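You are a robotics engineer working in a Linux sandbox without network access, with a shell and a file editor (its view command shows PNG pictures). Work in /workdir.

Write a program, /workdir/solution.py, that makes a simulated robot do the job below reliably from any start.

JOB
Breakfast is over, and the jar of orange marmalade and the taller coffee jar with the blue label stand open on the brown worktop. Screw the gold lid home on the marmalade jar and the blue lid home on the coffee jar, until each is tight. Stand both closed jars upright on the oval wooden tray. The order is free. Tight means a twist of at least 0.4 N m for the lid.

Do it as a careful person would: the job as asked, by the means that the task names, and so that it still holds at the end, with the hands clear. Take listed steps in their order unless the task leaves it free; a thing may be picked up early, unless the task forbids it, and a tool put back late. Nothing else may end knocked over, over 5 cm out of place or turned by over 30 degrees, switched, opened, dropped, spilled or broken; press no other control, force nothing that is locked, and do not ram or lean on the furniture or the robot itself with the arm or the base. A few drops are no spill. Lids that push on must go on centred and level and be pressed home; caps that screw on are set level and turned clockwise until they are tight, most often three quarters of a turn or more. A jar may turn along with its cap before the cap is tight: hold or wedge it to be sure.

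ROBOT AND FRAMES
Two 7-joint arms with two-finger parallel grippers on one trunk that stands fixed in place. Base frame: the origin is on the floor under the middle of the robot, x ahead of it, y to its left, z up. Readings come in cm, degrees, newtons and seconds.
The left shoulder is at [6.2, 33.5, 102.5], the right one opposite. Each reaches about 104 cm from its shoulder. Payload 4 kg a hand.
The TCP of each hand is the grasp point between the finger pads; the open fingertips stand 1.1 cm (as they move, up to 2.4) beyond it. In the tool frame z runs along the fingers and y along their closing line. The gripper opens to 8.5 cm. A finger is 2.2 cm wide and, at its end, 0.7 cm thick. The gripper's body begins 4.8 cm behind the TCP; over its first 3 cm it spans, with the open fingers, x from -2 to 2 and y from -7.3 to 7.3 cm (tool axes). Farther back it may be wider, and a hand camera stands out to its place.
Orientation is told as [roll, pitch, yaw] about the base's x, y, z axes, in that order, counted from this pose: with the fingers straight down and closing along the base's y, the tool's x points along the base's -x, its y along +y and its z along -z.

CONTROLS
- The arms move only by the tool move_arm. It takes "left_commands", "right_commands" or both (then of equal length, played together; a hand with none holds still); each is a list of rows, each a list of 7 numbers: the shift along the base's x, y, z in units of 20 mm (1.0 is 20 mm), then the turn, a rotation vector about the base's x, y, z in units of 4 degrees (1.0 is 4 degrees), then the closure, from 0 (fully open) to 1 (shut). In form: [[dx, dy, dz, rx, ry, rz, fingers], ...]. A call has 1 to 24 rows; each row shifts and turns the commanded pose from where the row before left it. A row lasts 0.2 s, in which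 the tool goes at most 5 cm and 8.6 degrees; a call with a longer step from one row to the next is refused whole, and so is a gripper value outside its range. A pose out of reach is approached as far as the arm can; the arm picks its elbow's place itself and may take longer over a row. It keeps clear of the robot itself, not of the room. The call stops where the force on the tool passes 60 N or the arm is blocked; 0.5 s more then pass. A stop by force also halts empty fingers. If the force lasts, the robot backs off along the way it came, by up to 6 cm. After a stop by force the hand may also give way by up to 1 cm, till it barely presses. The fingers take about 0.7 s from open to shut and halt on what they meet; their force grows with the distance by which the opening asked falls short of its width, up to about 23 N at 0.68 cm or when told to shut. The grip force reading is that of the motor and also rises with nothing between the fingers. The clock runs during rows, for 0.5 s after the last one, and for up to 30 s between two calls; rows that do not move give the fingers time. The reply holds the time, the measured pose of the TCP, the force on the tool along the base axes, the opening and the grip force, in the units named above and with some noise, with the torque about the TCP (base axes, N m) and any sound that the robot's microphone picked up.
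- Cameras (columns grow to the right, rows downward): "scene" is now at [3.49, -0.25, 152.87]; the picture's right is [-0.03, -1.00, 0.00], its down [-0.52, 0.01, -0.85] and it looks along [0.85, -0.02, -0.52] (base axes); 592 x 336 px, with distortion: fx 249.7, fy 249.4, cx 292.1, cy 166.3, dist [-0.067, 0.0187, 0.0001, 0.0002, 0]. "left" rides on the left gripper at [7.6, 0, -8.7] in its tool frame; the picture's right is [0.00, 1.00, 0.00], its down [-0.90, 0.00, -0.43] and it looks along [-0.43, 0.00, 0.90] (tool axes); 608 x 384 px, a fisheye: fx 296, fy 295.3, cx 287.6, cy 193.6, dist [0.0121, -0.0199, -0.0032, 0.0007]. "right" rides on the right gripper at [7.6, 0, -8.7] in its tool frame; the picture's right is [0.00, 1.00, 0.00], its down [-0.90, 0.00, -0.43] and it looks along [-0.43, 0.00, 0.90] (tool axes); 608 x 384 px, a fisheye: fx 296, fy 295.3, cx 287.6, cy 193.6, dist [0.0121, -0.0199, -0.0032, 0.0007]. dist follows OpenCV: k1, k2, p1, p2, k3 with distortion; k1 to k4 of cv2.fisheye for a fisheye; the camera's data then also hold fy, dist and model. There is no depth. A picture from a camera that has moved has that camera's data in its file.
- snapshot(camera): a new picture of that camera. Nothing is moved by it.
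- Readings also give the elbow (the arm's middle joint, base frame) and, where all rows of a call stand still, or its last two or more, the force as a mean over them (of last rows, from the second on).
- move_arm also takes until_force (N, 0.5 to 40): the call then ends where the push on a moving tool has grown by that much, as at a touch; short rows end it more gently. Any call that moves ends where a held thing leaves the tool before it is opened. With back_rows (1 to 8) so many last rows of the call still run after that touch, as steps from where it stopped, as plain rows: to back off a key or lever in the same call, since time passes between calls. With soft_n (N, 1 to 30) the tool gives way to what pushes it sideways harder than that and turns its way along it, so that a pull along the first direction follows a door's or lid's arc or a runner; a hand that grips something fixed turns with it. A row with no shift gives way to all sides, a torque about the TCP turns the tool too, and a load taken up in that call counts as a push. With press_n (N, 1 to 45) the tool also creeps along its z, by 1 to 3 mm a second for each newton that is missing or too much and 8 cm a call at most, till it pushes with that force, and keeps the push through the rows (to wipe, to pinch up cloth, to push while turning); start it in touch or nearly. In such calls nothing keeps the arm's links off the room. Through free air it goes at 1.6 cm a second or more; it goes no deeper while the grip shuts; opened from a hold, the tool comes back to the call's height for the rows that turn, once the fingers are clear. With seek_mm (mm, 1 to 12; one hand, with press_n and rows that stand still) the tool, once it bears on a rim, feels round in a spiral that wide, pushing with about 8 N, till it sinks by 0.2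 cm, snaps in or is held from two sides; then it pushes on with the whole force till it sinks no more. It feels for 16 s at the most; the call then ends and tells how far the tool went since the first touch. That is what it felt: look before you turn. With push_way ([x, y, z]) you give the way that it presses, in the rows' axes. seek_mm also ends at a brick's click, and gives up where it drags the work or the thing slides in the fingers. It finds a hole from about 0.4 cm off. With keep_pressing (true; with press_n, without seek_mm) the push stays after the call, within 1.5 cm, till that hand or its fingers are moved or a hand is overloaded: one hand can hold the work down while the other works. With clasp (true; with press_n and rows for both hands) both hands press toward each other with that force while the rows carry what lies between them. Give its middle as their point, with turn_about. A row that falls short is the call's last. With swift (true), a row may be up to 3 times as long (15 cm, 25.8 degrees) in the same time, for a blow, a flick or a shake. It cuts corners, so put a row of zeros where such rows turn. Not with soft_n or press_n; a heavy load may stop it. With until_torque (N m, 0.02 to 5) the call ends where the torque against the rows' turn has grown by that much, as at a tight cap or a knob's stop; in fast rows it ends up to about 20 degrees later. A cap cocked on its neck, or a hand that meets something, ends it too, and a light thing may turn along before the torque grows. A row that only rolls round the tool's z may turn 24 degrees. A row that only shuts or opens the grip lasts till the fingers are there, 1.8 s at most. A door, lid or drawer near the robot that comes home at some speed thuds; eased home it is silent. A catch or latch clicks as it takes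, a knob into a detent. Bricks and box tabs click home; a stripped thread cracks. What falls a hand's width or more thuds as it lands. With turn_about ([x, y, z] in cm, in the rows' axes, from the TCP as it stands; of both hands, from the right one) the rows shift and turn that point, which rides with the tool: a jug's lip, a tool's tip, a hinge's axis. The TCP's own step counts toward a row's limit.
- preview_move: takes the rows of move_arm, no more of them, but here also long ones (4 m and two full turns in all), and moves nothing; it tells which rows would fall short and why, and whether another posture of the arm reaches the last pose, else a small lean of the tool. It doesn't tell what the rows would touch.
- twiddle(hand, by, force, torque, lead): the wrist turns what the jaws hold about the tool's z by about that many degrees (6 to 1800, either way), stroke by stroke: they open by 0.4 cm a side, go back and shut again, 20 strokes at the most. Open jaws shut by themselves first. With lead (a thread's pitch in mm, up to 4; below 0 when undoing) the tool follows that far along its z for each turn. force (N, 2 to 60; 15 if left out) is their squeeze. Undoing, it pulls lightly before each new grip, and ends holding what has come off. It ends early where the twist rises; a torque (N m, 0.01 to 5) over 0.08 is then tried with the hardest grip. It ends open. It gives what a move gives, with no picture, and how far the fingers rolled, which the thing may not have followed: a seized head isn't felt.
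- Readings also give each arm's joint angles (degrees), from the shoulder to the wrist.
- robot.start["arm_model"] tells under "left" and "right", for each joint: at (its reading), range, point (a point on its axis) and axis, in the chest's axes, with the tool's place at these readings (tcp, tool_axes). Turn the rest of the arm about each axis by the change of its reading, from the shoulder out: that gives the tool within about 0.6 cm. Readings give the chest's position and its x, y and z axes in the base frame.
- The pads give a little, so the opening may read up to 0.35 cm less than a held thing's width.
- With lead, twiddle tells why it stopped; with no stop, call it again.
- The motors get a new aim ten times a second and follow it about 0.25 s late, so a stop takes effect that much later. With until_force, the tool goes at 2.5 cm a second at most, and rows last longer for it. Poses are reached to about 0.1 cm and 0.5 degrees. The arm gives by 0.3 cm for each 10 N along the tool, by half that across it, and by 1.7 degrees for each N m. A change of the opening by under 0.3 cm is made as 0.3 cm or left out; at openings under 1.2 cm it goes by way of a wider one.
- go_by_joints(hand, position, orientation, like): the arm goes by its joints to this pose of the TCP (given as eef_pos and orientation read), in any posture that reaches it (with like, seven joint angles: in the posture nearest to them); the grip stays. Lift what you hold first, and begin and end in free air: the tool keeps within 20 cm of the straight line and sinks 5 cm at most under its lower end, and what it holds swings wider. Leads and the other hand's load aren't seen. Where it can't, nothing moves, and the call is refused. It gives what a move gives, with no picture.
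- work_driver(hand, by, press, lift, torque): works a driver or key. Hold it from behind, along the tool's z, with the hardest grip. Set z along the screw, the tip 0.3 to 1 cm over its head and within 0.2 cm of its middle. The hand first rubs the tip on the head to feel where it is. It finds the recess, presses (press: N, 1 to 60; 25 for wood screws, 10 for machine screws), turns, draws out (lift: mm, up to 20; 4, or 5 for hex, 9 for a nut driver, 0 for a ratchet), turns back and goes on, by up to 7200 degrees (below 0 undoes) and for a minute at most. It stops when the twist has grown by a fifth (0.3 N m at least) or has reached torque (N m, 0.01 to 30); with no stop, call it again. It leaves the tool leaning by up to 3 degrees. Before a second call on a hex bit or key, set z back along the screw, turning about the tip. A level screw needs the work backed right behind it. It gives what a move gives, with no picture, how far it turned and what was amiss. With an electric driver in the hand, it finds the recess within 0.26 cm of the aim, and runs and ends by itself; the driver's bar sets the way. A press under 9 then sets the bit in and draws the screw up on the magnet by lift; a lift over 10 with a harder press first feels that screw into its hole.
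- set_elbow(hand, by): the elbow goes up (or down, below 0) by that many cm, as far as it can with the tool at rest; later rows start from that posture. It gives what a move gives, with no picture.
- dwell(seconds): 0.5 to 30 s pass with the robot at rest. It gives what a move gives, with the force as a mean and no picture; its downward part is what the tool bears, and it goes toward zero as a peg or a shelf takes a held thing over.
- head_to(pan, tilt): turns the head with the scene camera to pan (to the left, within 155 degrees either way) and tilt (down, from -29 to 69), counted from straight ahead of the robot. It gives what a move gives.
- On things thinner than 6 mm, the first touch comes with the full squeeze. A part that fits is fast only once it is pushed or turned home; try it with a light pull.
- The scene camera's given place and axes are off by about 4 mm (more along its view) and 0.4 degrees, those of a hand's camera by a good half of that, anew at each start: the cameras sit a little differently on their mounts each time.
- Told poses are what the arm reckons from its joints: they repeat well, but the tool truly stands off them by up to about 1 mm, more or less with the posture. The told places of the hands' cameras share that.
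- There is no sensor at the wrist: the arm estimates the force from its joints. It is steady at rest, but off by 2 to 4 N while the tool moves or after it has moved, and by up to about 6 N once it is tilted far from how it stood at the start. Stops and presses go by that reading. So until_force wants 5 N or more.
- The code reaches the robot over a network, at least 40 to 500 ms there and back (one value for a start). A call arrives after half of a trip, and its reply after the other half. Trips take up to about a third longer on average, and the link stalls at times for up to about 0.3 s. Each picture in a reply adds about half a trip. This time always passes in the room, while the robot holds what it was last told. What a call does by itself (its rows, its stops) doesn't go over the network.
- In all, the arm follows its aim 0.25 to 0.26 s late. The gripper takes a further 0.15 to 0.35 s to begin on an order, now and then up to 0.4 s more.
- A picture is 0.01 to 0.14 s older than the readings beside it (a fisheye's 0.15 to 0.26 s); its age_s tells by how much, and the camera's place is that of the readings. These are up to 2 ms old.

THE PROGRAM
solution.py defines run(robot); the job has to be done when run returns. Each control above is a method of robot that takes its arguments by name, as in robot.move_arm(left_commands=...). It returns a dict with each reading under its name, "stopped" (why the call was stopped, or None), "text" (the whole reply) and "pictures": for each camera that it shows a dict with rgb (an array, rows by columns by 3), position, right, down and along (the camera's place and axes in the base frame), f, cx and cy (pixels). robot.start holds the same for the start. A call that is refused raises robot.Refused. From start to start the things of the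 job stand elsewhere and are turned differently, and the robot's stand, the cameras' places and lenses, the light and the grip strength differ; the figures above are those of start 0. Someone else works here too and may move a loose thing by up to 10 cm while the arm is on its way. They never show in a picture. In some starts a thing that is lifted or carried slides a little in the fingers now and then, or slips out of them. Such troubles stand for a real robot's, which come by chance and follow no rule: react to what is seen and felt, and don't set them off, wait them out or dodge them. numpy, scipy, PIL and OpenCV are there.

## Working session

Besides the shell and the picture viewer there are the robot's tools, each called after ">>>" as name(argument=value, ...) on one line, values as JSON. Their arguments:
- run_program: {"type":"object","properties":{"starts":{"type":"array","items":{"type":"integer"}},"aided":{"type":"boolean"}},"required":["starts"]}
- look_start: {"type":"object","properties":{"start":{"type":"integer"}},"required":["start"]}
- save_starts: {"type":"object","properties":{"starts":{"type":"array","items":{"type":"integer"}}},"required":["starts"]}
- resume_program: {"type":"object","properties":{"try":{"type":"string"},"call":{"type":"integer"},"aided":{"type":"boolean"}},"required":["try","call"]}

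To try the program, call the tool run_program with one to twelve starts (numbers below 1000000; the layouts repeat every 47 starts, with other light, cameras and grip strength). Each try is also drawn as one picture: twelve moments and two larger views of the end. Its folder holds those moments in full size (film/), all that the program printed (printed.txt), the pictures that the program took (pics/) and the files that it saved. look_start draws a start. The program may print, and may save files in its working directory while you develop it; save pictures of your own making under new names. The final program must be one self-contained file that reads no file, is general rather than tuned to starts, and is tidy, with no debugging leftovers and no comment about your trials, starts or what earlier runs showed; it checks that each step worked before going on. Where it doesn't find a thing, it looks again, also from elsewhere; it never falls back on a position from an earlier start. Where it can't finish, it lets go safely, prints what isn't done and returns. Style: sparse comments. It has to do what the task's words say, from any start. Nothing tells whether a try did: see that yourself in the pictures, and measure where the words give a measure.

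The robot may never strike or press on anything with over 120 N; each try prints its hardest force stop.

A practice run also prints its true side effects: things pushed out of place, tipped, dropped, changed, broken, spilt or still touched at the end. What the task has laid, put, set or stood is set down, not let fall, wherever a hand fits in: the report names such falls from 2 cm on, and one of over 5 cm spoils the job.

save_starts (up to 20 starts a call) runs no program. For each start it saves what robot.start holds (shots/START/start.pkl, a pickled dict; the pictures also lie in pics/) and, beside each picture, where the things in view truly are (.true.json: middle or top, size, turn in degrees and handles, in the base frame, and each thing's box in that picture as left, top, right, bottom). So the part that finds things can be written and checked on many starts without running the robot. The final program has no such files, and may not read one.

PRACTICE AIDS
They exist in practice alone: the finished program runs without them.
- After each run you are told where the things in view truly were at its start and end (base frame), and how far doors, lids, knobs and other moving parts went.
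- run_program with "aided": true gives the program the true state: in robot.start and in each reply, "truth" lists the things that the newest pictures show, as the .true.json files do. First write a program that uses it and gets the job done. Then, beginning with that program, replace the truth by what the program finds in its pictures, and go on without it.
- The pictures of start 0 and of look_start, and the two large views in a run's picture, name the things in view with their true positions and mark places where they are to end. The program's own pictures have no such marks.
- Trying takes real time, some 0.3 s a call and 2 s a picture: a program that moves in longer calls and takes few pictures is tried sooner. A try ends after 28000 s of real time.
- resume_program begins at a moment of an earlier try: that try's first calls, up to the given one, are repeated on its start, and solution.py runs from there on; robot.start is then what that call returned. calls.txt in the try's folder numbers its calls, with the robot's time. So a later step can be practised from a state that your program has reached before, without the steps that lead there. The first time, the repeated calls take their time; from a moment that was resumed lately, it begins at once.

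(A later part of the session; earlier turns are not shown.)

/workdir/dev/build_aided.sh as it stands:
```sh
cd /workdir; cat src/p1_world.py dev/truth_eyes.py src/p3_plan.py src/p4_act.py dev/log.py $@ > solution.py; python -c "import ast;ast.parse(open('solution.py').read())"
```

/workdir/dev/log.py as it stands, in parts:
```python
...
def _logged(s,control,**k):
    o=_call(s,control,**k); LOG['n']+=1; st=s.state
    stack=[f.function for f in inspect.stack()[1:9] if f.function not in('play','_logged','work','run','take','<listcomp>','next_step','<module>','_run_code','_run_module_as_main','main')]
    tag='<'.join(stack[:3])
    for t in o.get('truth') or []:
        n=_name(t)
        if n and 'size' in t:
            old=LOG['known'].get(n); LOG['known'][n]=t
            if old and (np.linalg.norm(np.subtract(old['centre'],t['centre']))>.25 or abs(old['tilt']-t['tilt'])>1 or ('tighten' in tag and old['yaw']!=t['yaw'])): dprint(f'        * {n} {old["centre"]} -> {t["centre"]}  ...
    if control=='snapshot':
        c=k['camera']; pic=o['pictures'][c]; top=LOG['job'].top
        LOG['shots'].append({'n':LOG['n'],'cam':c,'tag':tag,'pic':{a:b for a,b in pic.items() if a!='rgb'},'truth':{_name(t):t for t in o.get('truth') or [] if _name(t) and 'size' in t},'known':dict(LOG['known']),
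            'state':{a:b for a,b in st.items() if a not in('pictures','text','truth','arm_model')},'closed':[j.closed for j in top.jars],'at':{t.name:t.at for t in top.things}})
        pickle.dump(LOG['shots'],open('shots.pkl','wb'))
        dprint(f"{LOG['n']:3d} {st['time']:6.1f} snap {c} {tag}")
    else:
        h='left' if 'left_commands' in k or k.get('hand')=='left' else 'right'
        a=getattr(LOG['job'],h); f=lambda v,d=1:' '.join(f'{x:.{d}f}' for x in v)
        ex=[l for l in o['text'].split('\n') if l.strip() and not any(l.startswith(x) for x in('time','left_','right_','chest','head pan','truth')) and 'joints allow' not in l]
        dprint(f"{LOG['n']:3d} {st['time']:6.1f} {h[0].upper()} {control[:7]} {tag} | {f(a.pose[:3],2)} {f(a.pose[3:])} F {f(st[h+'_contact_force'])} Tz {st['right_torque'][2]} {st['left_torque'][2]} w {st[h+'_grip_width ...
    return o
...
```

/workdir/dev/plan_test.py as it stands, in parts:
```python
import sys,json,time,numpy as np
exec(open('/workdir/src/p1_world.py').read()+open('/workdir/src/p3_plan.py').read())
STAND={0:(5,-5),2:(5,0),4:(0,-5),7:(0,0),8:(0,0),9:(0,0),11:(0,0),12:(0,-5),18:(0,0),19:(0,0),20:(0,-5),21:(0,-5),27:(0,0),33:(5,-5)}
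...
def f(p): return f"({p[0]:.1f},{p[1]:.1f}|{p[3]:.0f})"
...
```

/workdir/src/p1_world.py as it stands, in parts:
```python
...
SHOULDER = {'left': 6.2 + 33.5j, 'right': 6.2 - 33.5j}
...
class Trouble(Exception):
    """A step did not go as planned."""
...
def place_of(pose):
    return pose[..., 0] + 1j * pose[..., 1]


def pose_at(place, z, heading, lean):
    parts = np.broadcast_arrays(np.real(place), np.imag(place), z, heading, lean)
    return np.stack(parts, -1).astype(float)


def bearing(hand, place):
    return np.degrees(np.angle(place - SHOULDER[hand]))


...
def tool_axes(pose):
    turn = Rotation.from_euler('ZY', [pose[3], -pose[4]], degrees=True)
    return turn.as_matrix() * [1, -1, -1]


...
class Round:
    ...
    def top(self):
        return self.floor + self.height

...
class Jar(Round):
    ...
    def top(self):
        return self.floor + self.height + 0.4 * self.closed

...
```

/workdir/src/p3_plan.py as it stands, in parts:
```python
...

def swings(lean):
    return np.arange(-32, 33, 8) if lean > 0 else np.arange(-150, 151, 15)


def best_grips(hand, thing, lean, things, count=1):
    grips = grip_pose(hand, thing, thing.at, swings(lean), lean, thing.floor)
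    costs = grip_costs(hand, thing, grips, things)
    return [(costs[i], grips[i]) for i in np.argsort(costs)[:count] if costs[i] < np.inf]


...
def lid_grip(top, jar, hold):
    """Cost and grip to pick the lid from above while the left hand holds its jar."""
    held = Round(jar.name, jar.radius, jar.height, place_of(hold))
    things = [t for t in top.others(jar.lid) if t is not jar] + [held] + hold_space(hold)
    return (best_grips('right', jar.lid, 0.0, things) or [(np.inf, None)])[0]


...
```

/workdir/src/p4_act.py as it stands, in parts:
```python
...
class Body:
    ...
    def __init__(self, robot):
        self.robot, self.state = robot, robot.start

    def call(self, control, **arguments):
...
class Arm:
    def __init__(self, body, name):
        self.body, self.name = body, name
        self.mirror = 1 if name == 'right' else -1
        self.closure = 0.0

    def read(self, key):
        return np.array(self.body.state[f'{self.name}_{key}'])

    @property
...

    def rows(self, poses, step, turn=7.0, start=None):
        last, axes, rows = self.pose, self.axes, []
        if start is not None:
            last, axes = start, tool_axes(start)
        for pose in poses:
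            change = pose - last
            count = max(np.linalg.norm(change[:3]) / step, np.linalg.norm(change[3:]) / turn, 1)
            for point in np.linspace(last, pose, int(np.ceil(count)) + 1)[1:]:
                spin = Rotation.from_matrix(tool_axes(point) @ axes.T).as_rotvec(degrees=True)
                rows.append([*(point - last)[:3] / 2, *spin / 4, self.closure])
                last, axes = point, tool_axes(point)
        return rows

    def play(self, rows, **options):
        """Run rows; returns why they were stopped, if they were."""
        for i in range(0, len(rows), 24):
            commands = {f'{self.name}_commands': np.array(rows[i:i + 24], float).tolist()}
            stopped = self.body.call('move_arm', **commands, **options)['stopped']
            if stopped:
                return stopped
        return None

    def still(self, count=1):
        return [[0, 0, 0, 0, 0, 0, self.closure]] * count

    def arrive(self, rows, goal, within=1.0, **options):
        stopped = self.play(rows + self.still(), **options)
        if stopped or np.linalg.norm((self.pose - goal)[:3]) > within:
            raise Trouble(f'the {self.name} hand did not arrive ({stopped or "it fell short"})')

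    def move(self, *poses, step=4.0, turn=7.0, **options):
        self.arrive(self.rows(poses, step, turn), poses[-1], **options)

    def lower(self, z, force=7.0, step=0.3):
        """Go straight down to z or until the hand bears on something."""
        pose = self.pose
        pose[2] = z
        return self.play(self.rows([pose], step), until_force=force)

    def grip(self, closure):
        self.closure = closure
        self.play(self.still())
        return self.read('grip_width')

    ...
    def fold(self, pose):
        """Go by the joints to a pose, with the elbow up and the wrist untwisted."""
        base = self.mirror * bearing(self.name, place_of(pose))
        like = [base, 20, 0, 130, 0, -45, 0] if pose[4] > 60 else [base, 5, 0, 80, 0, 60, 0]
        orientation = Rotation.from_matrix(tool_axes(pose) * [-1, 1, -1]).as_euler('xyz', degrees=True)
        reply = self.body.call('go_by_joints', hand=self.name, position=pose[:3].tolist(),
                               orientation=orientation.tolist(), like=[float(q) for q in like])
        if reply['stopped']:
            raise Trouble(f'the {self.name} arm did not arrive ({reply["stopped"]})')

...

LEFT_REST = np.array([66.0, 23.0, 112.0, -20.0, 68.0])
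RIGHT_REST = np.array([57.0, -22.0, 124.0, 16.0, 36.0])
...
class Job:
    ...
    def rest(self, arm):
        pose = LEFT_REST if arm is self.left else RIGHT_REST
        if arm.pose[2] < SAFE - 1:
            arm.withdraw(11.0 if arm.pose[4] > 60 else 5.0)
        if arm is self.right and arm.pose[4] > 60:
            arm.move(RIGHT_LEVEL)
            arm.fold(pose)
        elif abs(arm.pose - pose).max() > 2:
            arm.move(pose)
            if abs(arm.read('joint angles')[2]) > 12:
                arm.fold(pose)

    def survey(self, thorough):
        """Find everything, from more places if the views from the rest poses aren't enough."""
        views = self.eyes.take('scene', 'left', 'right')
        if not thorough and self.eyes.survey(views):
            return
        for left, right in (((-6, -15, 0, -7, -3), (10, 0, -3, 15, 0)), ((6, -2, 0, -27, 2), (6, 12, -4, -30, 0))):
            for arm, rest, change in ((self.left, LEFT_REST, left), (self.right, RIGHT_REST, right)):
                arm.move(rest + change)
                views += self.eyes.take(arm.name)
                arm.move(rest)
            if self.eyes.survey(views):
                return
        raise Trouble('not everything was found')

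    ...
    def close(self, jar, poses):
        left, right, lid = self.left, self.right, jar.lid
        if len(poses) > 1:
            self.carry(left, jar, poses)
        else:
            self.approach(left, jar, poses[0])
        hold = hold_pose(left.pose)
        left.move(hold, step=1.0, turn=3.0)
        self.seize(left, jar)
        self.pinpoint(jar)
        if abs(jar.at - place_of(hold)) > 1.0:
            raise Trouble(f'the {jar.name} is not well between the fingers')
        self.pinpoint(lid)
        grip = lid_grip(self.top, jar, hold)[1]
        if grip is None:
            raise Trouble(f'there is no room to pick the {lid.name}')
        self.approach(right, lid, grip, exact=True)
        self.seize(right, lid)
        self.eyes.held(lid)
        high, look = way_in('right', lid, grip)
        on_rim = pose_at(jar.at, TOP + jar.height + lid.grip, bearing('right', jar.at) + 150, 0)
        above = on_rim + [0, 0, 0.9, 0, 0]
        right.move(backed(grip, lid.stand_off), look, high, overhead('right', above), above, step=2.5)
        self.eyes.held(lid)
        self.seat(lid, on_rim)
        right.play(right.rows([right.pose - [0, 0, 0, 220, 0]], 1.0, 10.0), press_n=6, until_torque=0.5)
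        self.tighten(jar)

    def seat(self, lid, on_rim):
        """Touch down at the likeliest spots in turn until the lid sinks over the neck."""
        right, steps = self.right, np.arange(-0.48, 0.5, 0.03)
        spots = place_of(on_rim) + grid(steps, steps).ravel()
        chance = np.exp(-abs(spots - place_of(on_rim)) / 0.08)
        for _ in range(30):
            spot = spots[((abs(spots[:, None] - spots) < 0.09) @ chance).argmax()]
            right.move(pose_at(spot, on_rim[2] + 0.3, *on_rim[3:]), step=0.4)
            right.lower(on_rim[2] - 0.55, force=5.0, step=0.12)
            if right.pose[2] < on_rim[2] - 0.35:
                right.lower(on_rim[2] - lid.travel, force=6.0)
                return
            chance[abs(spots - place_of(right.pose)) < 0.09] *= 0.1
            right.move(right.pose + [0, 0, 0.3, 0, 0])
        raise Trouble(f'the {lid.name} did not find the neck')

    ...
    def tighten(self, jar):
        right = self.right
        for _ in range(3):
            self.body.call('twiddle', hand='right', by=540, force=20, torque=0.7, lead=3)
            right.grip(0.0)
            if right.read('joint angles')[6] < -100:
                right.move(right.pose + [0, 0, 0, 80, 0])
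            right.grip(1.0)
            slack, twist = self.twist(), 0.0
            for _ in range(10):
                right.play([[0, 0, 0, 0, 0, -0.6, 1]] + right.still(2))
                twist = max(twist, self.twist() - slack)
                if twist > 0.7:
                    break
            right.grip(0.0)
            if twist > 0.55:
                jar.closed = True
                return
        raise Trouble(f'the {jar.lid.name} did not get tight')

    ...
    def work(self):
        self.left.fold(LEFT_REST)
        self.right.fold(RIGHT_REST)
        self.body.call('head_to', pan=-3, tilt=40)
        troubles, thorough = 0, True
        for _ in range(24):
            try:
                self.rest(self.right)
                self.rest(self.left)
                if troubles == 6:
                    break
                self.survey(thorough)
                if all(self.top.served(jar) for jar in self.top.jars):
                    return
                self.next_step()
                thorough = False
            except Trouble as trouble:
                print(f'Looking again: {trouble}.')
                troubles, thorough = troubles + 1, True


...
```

```bash
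cd /workdir && python - <<'E'
p='src/p4_act.py'; s=open(p).read()
a=s.index("    def rows(self, poses"); b=s.index("    def still(self")
s=s[:a]+'''    def rows(self, poses, step, turn=7.0, start=None):
        last, axes, rows = self.pose, self.axes, []
        if start is None and self.goal is not None and np.linalg.norm((self.goal - last)[:3]) > 0.2:
            start = self.goal
        if start is not None:
            last, axes = start, tool_axes(start)
        for pose in poses:
            change = pose - last
            count = max(np.linalg.norm(change[:3]) / step, np.linalg.norm(change[3:]) / turn, 1)
            for point in np.linspace(last, pose, int(np.ceil(count)) + 1)[1:]:
                spin = Rotation.from_matrix(tool_axes(point) @ axes.T).as_rotvec(degrees=True)
                rows.append([*(point - last)[:3] / 2, *spin / 4, self.closure])
                last, axes = point, tool_axes(point)
        return rows

    def elbow_path(self, rows):
        """The elbow's y after each row, the joints moving as little as they can."""
        model, angles, path = self.body.model[self.name], self.read('joint angles'), []
        for motion in np.repeat(np.array(rows)[:, :6] * np.repeat([2, np.radians(4)], 3) / 3, 3, 0):
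            turn, shift, points, axes = np.eye(3), np.zeros(3), [], []
            for point, axis, change in zip(model['point'], model['axis'], angles - model['at']):
                points.append(turn @ point + shift)
                axes.append(turn @ axis)
                spin = Rotation.from_rotvec(axes[-1] * change, degrees=True).as_matrix()
                turn, shift = spin @ turn, spin @ (shift - points[-1]) + points[-1]
            jacobian = np.hstack([np.cross(axes, turn @ model['tcp'] + shift - points), axes]).T
            angles = angles + np.degrees(np.linalg.lstsq(jacobian, motion, rcond=None)[0])
            path.append(points[3][1])
        return np.array(path[2::3])

    def safe_rows(self, rows):
        """How many of the rows can run before the right elbow nears the door frame."""
        if self.elbow_limit is None:
            return len(rows)
        path = self.elbow_path(rows)
        return int(np.cumprod(path > min(self.elbow_limit, self.read('elbow')[1] - 0.3)).sum())

    def play(self, rows, goal=None, **options):
        """Run rows; returns why they were stopped, if they were."""
        self.goal = None
        while rows:
            count = self.safe_rows(rows[:24])
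            if not count:
                self.body.call('set_elbow', hand=self.name, by=10)
                count = self.safe_rows(rows[:24])
            if not count:
                raise Trouble(f'the {self.name} elbow has no room')
            commands = {f'{self.name}_commands': np.array(rows[:count], float).tolist()}
            stopped = self.body.call('move_arm', **commands, **options)['stopped']
            if stopped:
                return stopped
            rows = rows[count:]
        self.goal = goal
        return None

'''+s[b:]
s=s.replace("self.play(rows + self.still(), **options)","self.play(rows + self.still(), goal, **options)")
s=s.replace("return self.play(self.rows([pose], step), until_force=force)","return self.play(self.rows([pose], step), pose, until_force=force)")
s=s.replace("        self.play(self.still())\n        return self.read","        self.play(self.still(), self.goal)\n        return self.read")
s=s.replace("        self.closure = 0.0\n\n    def read","        self.closure = 0.0\n        self.goal = None           # the pose last asked for\n        self.elbow_limit = SHOULDER[name].imag - 1.0 if name == 'right' else None\n\n    def read")
s=s.replace("self.robot, self.state = robot, robot.start","self.robot, self.state, self.model = robot, robot.start, robot.start['arm_model']")
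s=s.replace('''        """Go by the joints to a pose, with the elbow up and the wrist untwisted."""
        base = self.mirror * bearing(self.name, place_of(pose))
        like = [base, 20, 0, 130, 0, -45, 0] if pose[4] > 60 else [base, 5, 0, 80, 0, 60, 0]
''','''        """Go by the joints to a pose, with the elbow up and a little inward."""
        base = self.mirror * bearing(self.name, place_of(pose)) + TUCK
        like = [base, 20, TUCK, 130, 0, -45, 0] if pose[4] > 60 else [base, 5, TUCK, 80, 0, 60, 0]
        self.goal = None
''')
s=s.replace("LEFT_REST = np.array([66.0, 23.0, 112.0, -20.0, 68.0])","TUCK = 22.0\nLEFT_REST = np.array([65.0, 23.0, 110.0, -20.0, 76.0])")
s=s.replace("(((-6, -15, 0, -7, -3), (10, 0, -3, 15, 0)), ((6, -2, 0, -27, 2),","(((-5, -15, 0, -9, -2), (10, 0, -3, 10, 0)), ((6, -2, 0, -27, 0),")
s=s.replace("if abs(arm.read('joint angles')[2]) > 12:","if abs(arm.read('joint angles')[2] - TUCK) > 15:")
s=s.replace('''        left, right, lid = self.left, self.right, jar.lid
        if len(poses) > 1:''','''        left, right, lid = self.left, self.right, jar.lid
        grip = lid_grip(self.top, jar, poses[-1])[1]
        if len(poses) > 1:''')
s=s.replace('''        grip = lid_grip(self.top, jar, hold)[1]
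        if grip is None:
            raise Trouble(f'there is no room to pick the {lid.name}')
''','''        if abs(lid.at - place_of(grip)) > 1.2:
            raise Trouble(f'the {lid.name} is not where it was')
        grip = pose_at(lid.at, *grip[2:])
''')
s=s.replace("            right.move(right.pose + [0, 0, 0.3, 0, 0])\n","            right.move(pose_at(spot, on_rim[2] + 0.3, *on_rim[3:]))\n")
s=s.replace('''            self.body.call('twiddle', hand='right', by=540, force=20, torque=0.7, lead=3)
''','''            self.body.call('twiddle', hand='right', by=540, force=20, torque=0.7, lead=3)
''')
s=s.replace('''                self.survey(thorough)
''','''                self.survey(thorough)
                self.right.elbow_limit = self.top.side - 2.7
''')
s=s.replace('''        troubles, thorough = 0, True
        for _ in range(24):
            try:
                self.rest(self.right)
                self.rest(self.left)
                if troubles == 6:
                    break
''','''        troubles, thorough = 0, True
        for _ in range(24):
            try:
                if troubles == 6:
                    break
                self.rest(self.right)
                self.rest(self.left)
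''')
open(p,'w').write(s)
p='src/p3_plan.py'; s=open(p).read()
s=s.replace('''def swings(lean):
    return np.arange(-32, 33, 8) if lean > 0 else np.arange(-150, 151, 15)
''','''def swings(hand, lean):
    """Headings to try, from the bearing; leaning to the left would put the right elbow into the door frame."""
    if lean == 0:
        return np.arange(-150, 151, 15)
    return np.arange(-32, 33 if hand == 'left' else 9, 8)
''').replace("swings(lean), lean","swings(hand, lean), lean")
open(p,'w').write(s)
p='dev/log.py'; s=open(p).read()
s=s.replace("""q {f(st[h+'_joint angles'],0)}",""","""q {f(st[h+'_joint angles'],0)} E {f(st[h+'_elbow'],0)}",""").replace("e[:110]","e[:90]")
open(p,'w').write(s)
E
python dev/plan_test.py | cut -c1-220; bash dev/build_aided.sh
```

```text
0 True 7.9s front 64 side -37 r blue (72.0,-24.0|-22)>(71.5,-19.3|57); r blue (71.5,-19.3|57)>(71.5,-27.3|5); CLOSE marm (86.3,-18.7|-33)>(69.1,-19.7|-16); l marm (69.1,-19.7|-40)>(90.0,8.0|-17); r blue (71.5,-27.3|5)>(7
1 True 0.9s front 59 side -32 CLOSE marm (91.9,-9.0|-26)>(64.1,-26.7|-46); l marm (64.1,-26.7|-46)>(82.0,13.0|-15); CLOSE coff (85.6,-26.1|-37)>(64.5,-6.8|-35); l coff (64.5,-6.8|-35)>(71.5,10.0|-20)
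2 True 4.7s front 64 side -32 r gold (73.0,-6.0|22)>(69.5,-6.3|31) l12; r blue (72.0,-19.0|-3)>(75.5,-22.3|84); CLOSE marm (85.6,-9.8|-29)>(69.1,-17.7|-15); l marm (69.1,-17.7|-39)>(83.7,16.9|-12); r blue (75.5,-22.3|24)
3 True 3.0s front 49 side -32 r gold (58.0,-6.0|118)>(54.5,3.7|23); CLOSE marm (82.3,-9.1|-61)>(54.1,-9.3|-26); l marm (54.1,-9.3|-58)>(79.8,13.1|-15); CLOSE coff (67.6,-9.9|-35)>(61.5,-6.8|-36); l coff (61.5,-6.8|-36)>(
4 True 3.2s front 59 side -37 r blue (67.0,-24.0|24)>(66.5,-19.3|58); CLOSE coff (83.3,-27.1|-38)>(68.0,-31.3|-14); l coff (68.0,-31.3|-46)>(80.3,11.0|-17); r marm (96.0,-19.3|9)>(82.5,-9.3|18); CLOSE marm (82.5,-9.3|-29
5 True 3.6s front 64 side -32 r gold (73.0,-6.0|22)>(69.5,-6.3|23) l12; r blue (72.0,-19.0|12)>(71.5,-16.3|60); CLOSE marm (95.0,-9.7|-26)>(72.6,-25.7|-26); l marm (72.6,-25.7|-26)>(86.3,15.0|-13); CLOSE coff (85.9,-26.5
6 True 2.2s front 54 side -32 l coff (72.6,-11.9|-34)>(83.5,-0.3|-24); CLOSE marm (83.9,-12.3|1)>(59.1,-26.7|-49); l marm (59.1,-26.7|-49)>(82.8,19.7|-10); CLOSE coff (83.5,-0.3|-16)>(63.0,-4.3|-34); l coff (63.0,-4.3|-3
7 True 1.0s front 59 side -32 CLOSE marm (92.3,-11.3|-27)>(64.1,-26.7|-46); l marm (64.1,-26.7|-46)>(84.0,15.5|-13); CLOSE coff (85.7,-26.3|-37)>(64.5,-6.8|-35); l coff (64.5,-6.8|-35)>(72.0,12.5|-18)
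8 True 1.6s front 59 side -32 CLOSE marm (79.0,-11.5|-32)>(64.1,-26.7|-46); l marm (64.1,-26.7|-46)>(82.9,14.2|-14); r coff (94.9,-24.5|6)>(82.5,-8.3|18); CLOSE coff (82.5,-8.3|-29)>(64.5,-6.8|-35); l coff (64.5,-6.8|-35
9 True 1.4s front 59 side -32 CLOSE marm (82.7,-7.4|-28)>(64.1,-26.7|-46); l marm (64.1,-26.7|-46)>(93.8,15.6|-12); r coff (92.9,-23.0|7)>(82.5,-8.3|18); CLOSE coff (82.5,-8.3|-29)>(64.5,-6.8|-35); l coff (64.5,-6.8|-35)
10 True 1.1s front 59 side -32 CLOSE marm (89.5,-14.9|-30)>(64.1,-26.7|-46); l marm (64.1,-26.7|-46)>(91.0,12.3|-14); CLOSE coff (84.8,-26.4|-37)>(64.5,-6.8|-35); l coff (64.5,-6.8|-35)>(79.0,12.3|-16)
11 True 1.0s front 59 side -32 CLOSE marm (84.6,-0.8|-24)>(64.1,-26.7|-46); l marm (64.1,-26.7|-46)>(85.2,16.9|-12); CLOSE coff (94.0,-14.5|-29)>(64.5,-6.8|-35); l coff (64.5,-6.8|-35)>(74.7,13.9|-16)
12 True 3.6s front 59 side -37 r blue (67.0,-24.0|39)>(66.5,-19.3|58); CLOSE coff (83.9,-24.4|-37)>(68.0,-31.3|-14); l coff (68.0,-31.3|-46)>(88.4,13.1|-14); r marm (95.1,-16.7|11)>(80.5,-15.3|14); CLOSE marm (80.5,-15.3
13 True 1.3s front 54 side -32 CLOSE marm (77.6,-13.7|-33)>(59.1,-26.7|-49); l marm (59.1,-26.7|-49)>(75.9,21.8|-10); CLOSE coff (78.7,-27.7|-40)>(63.0,-4.3|-34); l coff (63.0,-4.3|-34)>(72.9,8.3|-13)
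14 True 1.1s front 59 side -32 CLOSE marm (88.0,-9.0|-27)>(64.1,-26.7|-46); l marm (64.1,-26.7|-46)>(93.2,15.1|-12); CLOSE coff (87.2,-21.2|-34)>(64.5,-6.8|-35); l coff (64.5,-6.8|-35)>(81.2,12.1|-16)
15 True 1.1s front 59 side -32 CLOSE marm (82.3,-7.8|-28)>(66.1,-26.7|-37); l marm (66.1,-26.7|-37)>(86.4,21.5|-9); CLOSE coff (88.6,-18.6|-32)>(64.5,-6.8|-35); l coff (64.5,-6.8|-35)>(83.4,8.0|-18)
16 True 2.4s front 59 side -32 r gold (68.0,-6.0|39)>(66.5,-2.3|72); CLOSE marm (93.6,-11.6|-35)>(64.1,-11.8|-14); l marm (64.1,-11.8|-38)>(85.0,13.0|-15); CLOSE coff (76.9,-19.0|-61)>(64.5,-6.8|-35); l coff (64.5,-6.8|-
17 True 3.8s front 59 side -37 r gold (68.0,-11.0|35)>(70.5,-15.3|46); CLOSE marm (80.8,-15.6|-33)>(64.1,-6.8|-35); l marm (64.1,-6.8|-35)>(85.0,8.0|-18); r coff (95.6,-18.3|10)>(80.5,-13.3|15); CLOSE coff (80.5,-13.3|-3
18 True 2.3s front 59 side -32 r blue (67.0,-19.0|-3)>(66.5,-14.3|26) l36; CLOSE coff (76.3,-20.8|-62)>(65.5,-26.3|-29); l coff (65.5,-26.3|-45)>(85.0,13.0|-15); CLOSE marm (90.0,-18.6|-32)>(66.1,-24.7|-44); l marm (66.1
19 True 2.6s front 59 side -32 r gold (68.0,-6.0|24)>(66.5,-2.3|57); CLOSE marm (86.9,-7.3|-27)>(64.1,-11.8|-14); l marm (64.1,-11.8|-38)>(82.7,18.1|-11); CLOSE coff (78.9,-23.1|-70)>(64.5,-6.8|-35); l coff (64.5,-6.8|-3
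20 True 2.9s front 59 side -37 l marm (76.5,-31.0|-67)>(64.5,0.7|-29); CLOSE marm (64.5,0.7|-29)>(64.5,0.7|-29); l marm (64.5,0.7|-29)>(92.7,10.9|-15); r coff (89.2,-25.3|6)>(80.5,-13.3|15); CLOSE coff (80.5,-13.3|-32)>(
21 True 4.3s front 59 side -37 r marm (96.9,-14.4|12)>(82.5,-11.3|16); r gold (68.0,-11.0|50)>(72.5,-17.3|-106); CLOSE marm (82.5,-11.3|-30)>(64.1,-6.8|-35); l marm (64.1,-6.8|-35)>(76.0,17.1|-13); r coff (93.3,-32.3|1)>
22 True 8.7s front 59 side -32 r marm (91.7,-23.1|15)>(80.5,-24.3|15); r blue (67.0,-19.0|-77)>(66.5,-26.3|-38); CLOSE marm (80.5,-24.3|-14)>(67.6,-17.7|-24); l marm (67.6,-17.7|-40)>(85.0,13.0|-15); CLOSE coff (81.7,-11
23 True 3.1s front 59 side -32 r gold (68.0,-6.0|24)>(66.5,-0.3|29); CLOSE marm (93.8,-6.9|-25)>(64.1,-11.8|-30); l marm (64.1,-11.8|-38)>(93.0,19.9|-9); CLOSE coff (79.0,-25.2|-71)>(64.5,-6.8|-35); l coff (64.5,-6.8|-35
24 True 3.0s front 54 side -37 l coff (71.2,-21.9|-48)>(81.5,-11.3|-31); l marm (84.7,-27.3|-30)>(73.5,-7.3|-31); CLOSE marm (73.5,-7.3|-31)>(61.1,-31.7|-34); l marm (61.1,-31.7|-34)>(76.5,8.5|-20); CLOSE coff (81.5,-11.
25 True 2.5s front 64 side -37 r gold (73.0,-11.0|34)>(69.5,-3.3|26); CLOSE marm (89.1,-10.7|-52)>(69.1,-14.3|-13); l marm (69.1,-14.3|-37)>(93.2,13.4|-13); r blue (72.0,-24.0|38)>(69.5,-9.3|21); CLOSE coff (88.6,-22.2|-
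26 True 6.2s front 64 side -32 r gold (73.0,-6.0|22)>(69.5,-6.3|23) l12; r blue (72.0,-19.0|12)>(71.5,-16.3|60); r marm (89.1,-7.0|18)>(83.5,-4.3|21); CLOSE marm (83.5,-4.3|-26)>(70.1,-25.7|-43); l marm (70.1,-25.7|-43)>
27 True 1.2s front 59 side -32 CLOSE marm (93.2,-9.1|-26)>(64.1,-26.7|-46); l marm (64.1,-26.7|-46)>(82.0,13.0|-15); r coff (91.7,-21.6|8)>(82.5,-8.3|18); CLOSE coff (82.5,-8.3|-29)>(64.5,-6.8|-35); l coff (64.5,-6.8|-35
28 True 3.1s front 59 side -32 r gold (68.0,-6.0|24)>(66.5,-0.3|29); CLOSE marm (86.2,-7.4|-27)>(64.1,-11.8|-30); l marm (64.1,-11.8|-38)>(86.9,16.5|-12); CLOSE coff (81.0,-22.6|-53)>(64.5,-6.8|-35); l coff (64.5,-6.8|-3
29 True 1.3s front 59 side -32 r marm (95.7,-13.8|-4)>(84.5,-6.3|19); CLOSE marm (84.5,-6.3|-19)>(64.1,-26.7|-46); l marm (64.1,-26.7|-46)>(82.0,13.0|-15); CLOSE coff (85.5,-28.7|-38)>(64.5,-6.8|-35); l coff (64.5,-6.8|-
30 True 3.3s front 54 side -32 r gold (63.0,-6.0|26)>(61.5,-0.3|31); CLOSE marm (90.0,-9.2|-51)>(59.1,-11.8|-33); l marm (59.1,-11.8|-41)>(86.5,13.4|-14); CLOSE coff (77.5,-14.5|-34)>(63.0,-4.3|-34); l coff (63.0,-4.3|-3
31 True 3.2s front 59 side -32 l coff (81.1,-6.7|-28)>(80.5,-14.3|-33); r gold (68.0,-6.0|24)>(64.5,-0.3|30); CLOSE marm (93.1,-8.4|-50)>(64.1,-11.8|-22); l marm (64.1,-11.8|-38)>(85.1,17.3|-12); CLOSE coff (80.5,-14.3|-
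32 True 1.4s front 59 side -32 CLOSE marm (94.2,-5.6|-24)>(64.1,-26.7|-46); l marm (64.1,-26.7|-46)>(85.0,18.4|-11); r coff (88.8,-27.7|4)>(82.5,-8.3|18); CLOSE coff (82.5,-8.3|-29)>(64.5,-6.8|-35); l coff (64.5,-6.8|-35
33 True 3.1s front 64 side -37 r blue (72.0,-24.0|8)>(71.5,-19.3|57); r coff (90.1,-22.7|7)>(89.5,-11.3|15); r coff (89.5,-11.3|15)>(91.5,-15.3|12); CLOSE coff (91.5,-15.3|-14)>(69.5,-30.3|-29); l coff (69.5,-30.3|-45)>(
34 True 2.4s front 64 side -32 r blue (72.0,-19.0|102)>(71.5,-14.3|61); CLOSE coff (78.0,-28.0|-33)>(69.5,-26.3|-35); l coff (69.5,-26.3|-43)>(79.7,21.9|-9); r gold (73.0,-6.0|30)>(69.5,-6.3|23) l12; r marm (99.0,-25.6|5
35 True 1.2s front 54 side -32 CLOSE marm (72.7,-24.9|-57)>(59.1,-26.7|-49); l marm (59.1,-26.7|-49)>(80.0,13.0|-16); CLOSE coff (84.6,-23.9|-36)>(63.0,-6.8|-35); l coff (63.0,-6.8|-35)>(69.5,11.5|-19)
36 True 0.8s front 59 side -32 CLOSE marm (82.8,-10.5|-30)>(64.1,-26.7|-46); l marm (64.1,-26.7|-46)>(82.0,13.0|-15); CLOSE coff (82.3,-27.9|-47)>(64.5,-6.8|-35); l coff (64.5,-6.8|-35)>(71.5,10.0|-20)
```

>>> run_program(starts=[18,21,22,23,24,25,26,27,29,31,33,34], aided=true)

```text
start 18: the program ran to its end; ended at 321 s after 186 calls; force stops 0; side effects: none; picture: runs/026_start18/film.png
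truly, at the start (base frame, cm): orange marmalade jar middle [90.0, -18.6, 89.9], turned -36.0 degrees; oval wooden tray middle [79.0, 13.0, 85.6], turned -90.0 degrees; coffee jar middle [76.3, -20.8, 92.9], turned 96.0 degrees
truly, at the end (base frame, cm): orange marmalade jar middle [73.2, 13.1, 90.5], turned -33.0 degrees; oval wooden tray middle [79.0, 13.0, 85.6], turned -90.0 degrees; coffee jar middle [85.0, 12.9, 93.5], turned 157.0 degrees; lid middle [73.2, 13.1, 95.3], turned 136.0 degrees; lid middle [85.0, 12.9, 100.7], turned 151.0 degrees; sliding worktop middle [79.7, -1.0, 83.7], slid to 0.0 (shut 0.0, open 30.5); salt shaker middle [94.7, 46.0, 89.2], turned -90.0 degrees
truly, parts that move: sliding worktop slides from 0 (shut) to 305 (open) mm: 0 at the start, 0 to 0.1 on the way, 0 at the end; passenger headrest slides from 0 (shut) to 60 (open) mm: -0 at the start, -0 to -0 on the way, -0 at the end; plate drawer slides from 0 (shut) to 300 (open) mm: 0 at the start, 0 to 0 on the way, 0 at the end; narrow seat headrest slides from 0 (shut) to 60 (open) mm: -0 at the start, -0 to -0 on the way, -0 at the end

start 21: the program ran to its end; ended at 438 s after 233 calls; force stops 0; side effects: none; picture: runs/026_start21/film.png
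truly, at the start (base frame, cm): orange marmalade jar middle [96.9, -14.4, 89.9], turned -82.0 degrees; oval wooden tray middle [76.0, 11.1, 85.6], turned -176.0 degrees; coffee jar middle [93.3, -32.3, 92.9], turned -64.0 degrees; lid middle [68.0, -11.0, 85.5], turned -90.0 degrees; salt shaker middle [67.2, 41.0, 89.2], turned -90.0 degrees
truly, at the end (base frame, cm): orange marmalade jar middle [76.1, 17.2, 90.5], turned -58.0 degrees; oval wooden tray middle [76.0, 11.1, 85.6], turned -176.0 degrees; coffee jar middle [74.5, 3.7, 93.5], turned -33.0 degrees; lid middle [76.1, 17.2, 95.3], turned -32.0 degrees; lid middle [74.5, 3.7, 100.7], turned -124.0 degrees; salt shaker middle [67.2, 41.0, 89.2], turned -90.0 degrees; sliding worktop middle [79.7, -6.1, 83.7], slid to 0.0 (shut 0.0, open 30.5); narrow seat headrest middle [109.8, 23.3, 109.1], slid to -0.0 (shut 0.0, open 6.0)
truly, parts that move: sliding worktop slides from 0 (shut) to 305 (open) mm: 0 at the start, 0 to 0.1 on the way, 0 at the end; narrow seat headrest slides from 0 (shut) to 60 (open) mm: -0 at the start, -0 to -0 on the way, -0 at the end; passenger headrest slides from 0 (shut) to 60 (open) mm: -0 at the start, -0 to -0 on the way, -0 at the end; plate drawer slides from 0 (shut) to 300 (open) mm: 0 at the start, 0 to 0 on the way, 0 at the end; cutlery drawer slides from 0 (shut) to 300 (open) mm: 0 at the start, 0 to 0 on the way, 0 at the end

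start 22: the program ran to its end; ended at 378 s after 201 calls; force stops 0; side effects: none; picture: runs/026_start22/film.png
truly, at the start (base frame, cm): orange marmalade jar middle [91.7, -23.1, 89.9], turned -154.0 degrees; oval wooden tray middle [79.0, 13.0, 85.6], turned -90.0 degrees; coffee jar middle [81.7, -11.3, 92.9], turned -69.0 degrees; lid middle [67.0, -19.0, 86.1], turned -90.0 degrees; lid middle [68.0, -6.0, 85.5], turned -90.0 degrees
truly, at the end (base frame, cm): orange marmalade jar middle [85.1, 13.2, 90.5], turned -129.0 degrees; oval wooden tray middle [79.0, 13.0, 85.6], turned -90.0 degrees; coffee jar middle [73.1, 13.0, 93.5], turned -64.0 degrees; lid middle [73.1, 13.0, 100.7], turned -74.0 degrees; lid middle [85.1, 13.2, 95.4], turned 119.0 degrees; salt shaker middle [79.0, 38.6, 89.2], turned -90.0 degrees; sliding worktop middle [79.7, -1.1, 83.7], slid to 0.01 (shut 0.0, open 30.5)
truly, parts that move: sliding worktop slides from 0 (shut) to 305 (open) mm: 0 at the start, 0 to 0.1 on the way, 0.1 at the end; passenger headrest slides from 0 (shut) to 60 (open) mm: -0 at the start, -0 to -0 on the way, -0 at the end; plate drawer slides from 0 (shut) to 300 (open) mm: 0 at the start, 0 to 0 on the way, 0 at the end; narrow seat headrest slides from 0 (shut) to 60 (open) mm: -0 at the start, -0 to -0 on the way, -0 at the end

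start 23: the program ran to its end; ended at 388 s after 186 calls; force stops 0; side effects: none; picture: runs/026_start23/film.png
truly, at the start (base frame, cm): orange marmalade jar middle [93.8, -6.9, 89.9], turned -18.0 degrees; oval wooden tray middle [87.0, 19.9, 85.6], turned 88.0 degrees; coffee jar middle [79.0, -25.2, 92.9], turned 160.0 degrees; lid middle [67.0, -19.0, 86.1], turned -90.0 degrees; lid middle [68.0, -6.0, 85.5], turned -90.0 degrees
truly, at the end (base frame, cm): orange marmalade jar middle [93.1, 19.9, 90.5], turned 6.0 degrees; oval wooden tray middle [87.0, 19.9, 85.6], turned 88.0 degrees; coffee jar middle [81.2, 19.8, 93.5], turned -146.0 degrees; lid middle [81.2, 19.8, 100.7], turned -105.0 degrees; lid middle [93.1, 19.9, 95.3], turned 160.0 degrees; salt shaker middle [72.7, 46.0, 89.2], turned -90.0 degrees; sliding worktop middle [79.7, -1.1, 83.7], slid to 0.0 (shut 0.0, open 30.5)
truly, parts that move: sliding worktop slides from 0 (shut) to 305 (open) mm: 0 at the start, 0 to 0.1 on the way, 0 at the end; passenger headrest slides from 0 (shut) to 60 (open) mm: -0 at the start, -0 to -0 on the way, -0 at the end; narrow seat headrest slides from 0 (shut) to 60 (open) mm: -0 at the start, -0 to -0 on the way, -0 at the end; plate drawer slides from 0 (shut) to 300 (open) mm: 0 at the start, 0 to 0 on the way, 0 at the end

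start 24: the program ran to its end; ended at 395 s after 229 calls; force stops 0; side effects: none; picture: runs/026_start24/film.png
truly, at the start (base frame, cm): orange marmalade jar middle [84.7, -27.3, 89.9], turned 99.0 degrees; oval wooden tray middle [70.5, 10.0, 85.6], turned -77.0 degrees; coffee jar middle [71.2, -21.9, 92.9], turned -89.0 degrees; lid middle [62.0, -24.0, 86.1], turned -90.0 degrees; lid middle [63.0, -11.0, 85.5], turned -90.0 degrees
truly, at the end (base frame, cm): orange marmalade jar middle [77.4, 10.9, 90.5], turned 88.0 degrees; oval wooden tray middle [70.5, 10.0, 85.6], turned -77.0 degrees; coffee jar middle [64.5, 8.2, 93.5], turned -62.0 degrees; lid middle [64.5, 8.2, 100.7], turned -133.0 degrees; lid middle [77.4, 10.9, 95.3], turned 100.0 degrees; salt shaker middle [74.0, 52.0, 89.2], turned -90.0 degrees; narrow seat headrest middle [104.8, 23.3, 109.1], slid to -0.0 (shut 0.0, open 6.0); sliding worktop middle [74.7, -6.0, 83.7], slid to 0.0 (shut 0.0, open 30.5); rosette sticker middle [98.9, -14.4, 112.0], turned -90.0 degrees
truly, parts that move: narrow seat headrest slides from 0 (shut) to 60 (open) mm: -0 at the start, -0 to -0 on the way, -0 at the end; sliding worktop slides from 0 (shut) to 305 (open) mm: 0 at the start, 0 to 0.1 on the way, 0 at the end; passenger headrest slides from 0 (shut) to 60 (open) mm: -0 at the start, -0 to -0 on the way, -0 at the end; plate drawer slides from 0 (shut) to 300 (open) mm: 0 at the start, 0 to 0 on the way, 0 at the end; cutlery drawer slides from 0 (shut) to 300 (open) mm: 0 at the start, 0 to 0 on the way, 0 at the end

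start 25: the program ran to its end; ended at 365 s after 205 calls; force stops 0; side effects: none; picture: runs/026_start25/film.png
truly, at the start (base frame, cm): orange marmalade jar middle [89.1, -10.7, 89.9], turned -86.0 degrees; oval wooden tray middle [88.7, 13.4, 85.6], turned -91.0 degrees; coffee jar middle [88.6, -22.2, 92.9], turned -162.0 degrees; salt shaker middle [65.7, 41.0, 89.2], turned -90.0 degrees; lid middle [72.0, -24.0, 86.1], turned -90.0 degrees
truly, at the end (base frame, cm): orange marmalade jar middle [93.2, 13.4, 90.5], turned -27.0 degrees; oval wooden tray middle [88.7, 13.4, 85.6], turned -91.0 degrees; coffee jar middle [82.8, 10.1, 93.5], turned -144.0 degrees; lid middle [82.8, 10.1, 100.7], turned 108.0 degrees; salt shaker middle [65.7, 41.0, 89.2], turned -90.0 degrees; lid middle [93.2, 13.4, 95.3], turned 124.0 degrees; sliding worktop middle [84.7, -6.1, 83.7], slid to 0.01 (shut 0.0, open 30.5)
truly, parts that move: sliding worktop slides from 0 (shut) to 305 (open) mm: 0.1 at the start, 0.1 to 0.1 on the way, 0.1 at the end; passenger headrest slides from 0 (shut) to 60 (open) mm: -0 at the start, -0 to -0 on the way, -0 at the end; narrow seat headrest slides from 0 (shut) to 60 (open) mm: -0 at the start, -0 to -0 on the way, -0 at the end; plate drawer slides from 0 (shut) to 300 (open) mm: 0 at the start, 0 to 0 on the way, 0 at the end

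start 26: the program ran to its end; ended at 462 s after 266 calls; force stops 0; side effects: none; picture: runs/026_start26/film.png
truly, at the start (base frame, cm): orange marmalade jar middle [89.1, -7.0, 89.9], turned 10.0 degrees; oval wooden tray middle [86.3, 13.7, 85.6], turned 80.0 degrees; coffee jar middle [98.8, -22.2, 92.9], turned -69.0 degrees; lid middle [72.0, -19.0, 86.1], turned -90.0 degrees; lid middle [73.0, -6.0, 85.5], turned -90.0 degrees
truly, at the end (base frame, cm): orange marmalade jar middle [80.5, 15.2, 90.5], turned 30.0 degrees; oval wooden tray middle [86.3, 13.7, 85.6], turned 80.0 degrees; coffee jar middle [92.3, 12.3, 93.5], turned 2.0 degrees; lid middle [80.5, 15.2, 95.3], turned 152.0 degrees; salt shaker middle [84.0, 33.0, 89.2], turned -90.0 degrees; lid middle [92.3, 12.3, 100.7], turned 167.0 degrees; sliding worktop middle [84.7, -1.1, 83.7], slid to 0.0 (shut 0.0, open 30.5)
truly, parts that move: sliding worktop slides from 0 (shut) to 305 (open) mm: 0 at the start, 0 to 0 on the way, 0 at the end; passenger headrest slides from 0 (shut) to 60 (open) mm: -0 at the start, -0 to -0 on the way, -0 at the end; narrow seat headrest slides from 0 (shut) to 60 (open) mm: -0 at the start, -0 to -0 on the way, -0 at the end; plate drawer slides from 0 (shut) to 300 (open) mm: 0 at the start, 0 to 0 on the way, 0 at the end

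start 27: the program ran to its end; ended at 422 s after 187 calls; force stops 0; side effects: none; picture: runs/026_start27/film.png
truly, at the start (base frame, cm): orange marmalade jar middle [93.2, -9.1, 89.9], turned 96.0 degrees; oval wooden tray middle [79.0, 13.0, 85.6], turned -90.0 degrees; coffee jar middle [91.7, -21.6, 92.9], turned -175.0 degrees
truly, at the end (base frame, cm): orange marmalade jar middle [82.1, 13.0, 90.5], turned 112.0 degrees; oval wooden tray middle [79.0, 13.0, 85.6], turned -90.0 degrees; coffee jar middle [71.4, 10.0, 93.5], turned -156.0 degrees; lid middle [71.4, 10.0, 100.7], turned -110.0 degrees; lid middle [82.1, 13.0, 95.3], turned 83.0 degrees; sliding worktop middle [79.7, -1.1, 83.7], slid to 0.02 (shut 0.0, open 30.5); salt shaker middle [94.7, 46.0, 89.2], turned -90.0 degrees
truly, parts that move: sliding worktop slides from 0 (shut) to 305 (open) mm: 0 at the start, 0 to 0.2 on the way, 0.2 at the end; narrow seat headrest slides from 0 (shut) to 60 (open) mm: -0 at the start, -0 to -0 on the way, -0 at the end; passenger headrest slides from 0 (shut) to 60 (open) mm: -0 at the start, -0 to -0 on the way, -0 at the end; plate drawer slides from 0 (shut) to 300 (open) mm: 0 at the start, 0 to 0 on the way, 0 at the end

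start 29: the program ran to its end; ended at 363 s after 190 calls; force stops 0; side effects: none; picture: runs/026_start29/film.png
truly, at the start (base frame, cm): orange marmalade jar middle [95.7, -13.8, 89.9], turned -122.0 degrees; oval wooden tray middle [79.0, 13.0, 85.6], turned -90.0 degrees; coffee jar middle [85.5, -28.7, 92.9], turned 3.0 degrees; lid middle [67.0, -19.0, 86.1], turned -90.0 degrees
truly, at the end (base frame, cm): orange marmalade jar middle [82.1, 13.2, 90.5], turned -92.0 degrees; oval wooden tray middle [79.0, 13.0, 85.6], turned -90.0 degrees; coffee jar middle [71.6, 10.2, 93.5], turned 26.0 degrees; lid middle [71.6, 10.2, 100.7], turned -107.0 degrees; lid middle [82.1, 13.2, 95.3], turned 150.0 degrees; salt shaker middle [68.3, 46.0, 89.2], turned -90.0 degrees; sliding worktop middle [79.7, -1.1, 83.7], slid to 0.0 (shut 0.0, open 30.5)
truly, parts that move: sliding worktop slides from 0 (shut) to 305 (open) mm: 0 at the start, 0 to 0 on the way, 0 at the end; passenger headrest slides from 0 (shut) to 60 (open) mm: -0 at the start, -0 to -0 on the way, -0 at the end; plate drawer slides from 0 (shut) to 300 (open) mm: 0 at the start, 0 to 0 on the way, 0 at the end; narrow seat headrest slides from 0 (shut) to 60 (open) mm: -0 at the start, -0 to -0 on the way, -0 at the end

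start 31: the program ran to its end; ended at 441 s after 224 calls; force stops 0; side effects: none; picture: runs/026_start31/film.png
truly, at the start (base frame, cm): orange marmalade jar middle [93.1, -8.4, 89.9], turned 82.0 degrees; oval wooden tray middle [79.1, 17.3, 85.6], turned 95.0 degrees; coffee jar middle [81.1, -6.7, 92.9], turned -155.0 degrees; lid middle [67.0, -19.0, 86.1], turned -90.0 degrees; lid middle [68.0, -6.0, 85.5], turned -90.0 degrees
truly, at the end (base frame, cm): orange marmalade jar middle [85.0, 17.2, 90.5], turned 138.0 degrees; oval wooden tray middle [79.1, 17.3, 85.6], turned 95.0 degrees; coffee jar middle [73.3, 17.4, 93.5], turned 180.0 degrees; lid middle [73.3, 17.4, 100.7], turned -158.0 degrees; lid middle [85.0, 17.2, 95.3], turned 141.0 degrees; salt shaker middle [86.7, 46.0, 89.2], turned -90.0 degrees; sliding worktop middle [79.7, -1.1, 83.7], slid to 0.01 (shut 0.0, open 30.5)
truly, parts that move: sliding worktop slides from 0 (shut) to 305 (open) mm: 0 at the start, 0 to 0.1 on the way, 0.1 at the end; narrow seat headrest slides from 0 (shut) to 60 (open) mm: -0 at the start, -0 to -0 on the way, -0 at the end; passenger headrest slides from 0 (shut) to 60 (open) mm: -0 at the start, -0 to -0 on the way, -0 at the end; plate drawer slides from 0 (shut) to 300 (open) mm: 0 at the start, 0 to 0 on the way, 0 at the end

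start 33: the program ran to its end; ended at 447 s after 257 calls; force stops 0; side effects: none; picture: runs/026_start33/film.png
truly, at the start (base frame, cm): orange marmalade jar middle [100.9, -12.6, 89.9], turned 166.0 degrees; oval wooden tray middle [87.5, 7.4, 85.6], turned 93.0 degrees; coffee jar middle [90.1, -22.7, 92.9], turned -16.0 degrees
truly, at the end (base frame, cm): orange marmalade jar middle [81.6, 4.3, 90.5], turned 180.0 degrees; oval wooden tray middle [87.5, 7.4, 85.6], turned 93.0 degrees; coffee jar middle [92.2, 7.4, 93.5], turned 23.0 degrees; lid middle [81.6, 4.3, 95.3], turned 140.0 degrees; lid middle [92.2, 7.4, 100.7], turned 167.0 degrees; sliding worktop middle [84.7, -6.1, 83.7], slid to 0.0 (shut 0.0, open 30.5)
truly, parts that move: sliding worktop slides from 0 (shut) to 305 (open) mm: 0 at the start, 0 to 0 on the way, 0 at the end; plate drawer slides from 0 (shut) to 300 (open) mm: 0 at the start, 0 to 0 on the way, 0 at the end; passenger headrest slides from 0 (shut) to 60 (open) mm: -0 at the start, -0 to -0 on the way, -0 at the end; narrow seat headrest slides from 0 (shut) to 60 (open) mm: -0 at the start, -0 to -0 on the way, -0 at the end

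start 34: the program ran to its end; ended at 450 s after 239 calls; force stops 0; side effects: none; picture: runs/026_start34/film.png
truly, at the start (base frame, cm): orange marmalade jar middle [99.0, -25.6, 89.9], turned -50.0 degrees; oval wooden tray middle [79.7, 15.9, 85.6], turned 3.0 degrees; coffee jar middle [78.0, -28.0, 92.9], turned 179.0 degrees; lid middle [73.0, -6.0, 85.5], turned -90.0 degrees; lid middle [72.0, -19.0, 86.1], turned -90.0 degrees
truly, at the end (base frame, cm): orange marmalade jar middle [77.0, 8.5, 90.5], turned -27.0 degrees; oval wooden tray middle [79.7, 15.9, 85.6], turned 3.0 degrees; coffee jar middle [79.4, 22.1, 93.5], turned -144.0 degrees; lid middle [79.4, 22.1, 100.7], turned 113.0 degrees; lid middle [77.0, 8.5, 95.3], turned 132.0 degrees; salt shaker middle [69.0, 46.0, 89.2], turned -90.0 degrees; sliding worktop middle [84.7, -1.0, 83.7], slid to 0.0 (shut 0.0, open 30.5)
truly, parts that move: sliding worktop slides from 0 (shut) to 305 (open) mm: 0 at the start, 0 to 0 on the way, 0 at the end; passenger headrest slides from 0 (shut) to 60 (open) mm: -0 at the start, -0 to -0 on the way, -0 at the end; plate drawer slides from 0 (shut) to 300 (open) mm: 0 at the start, 0 to 0 on the way, 0 at the end; narrow seat headrest slides from 0 (shut) to 60 (open) mm: -0 at the start, -0 to -0 on the way, -0 at the end
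```

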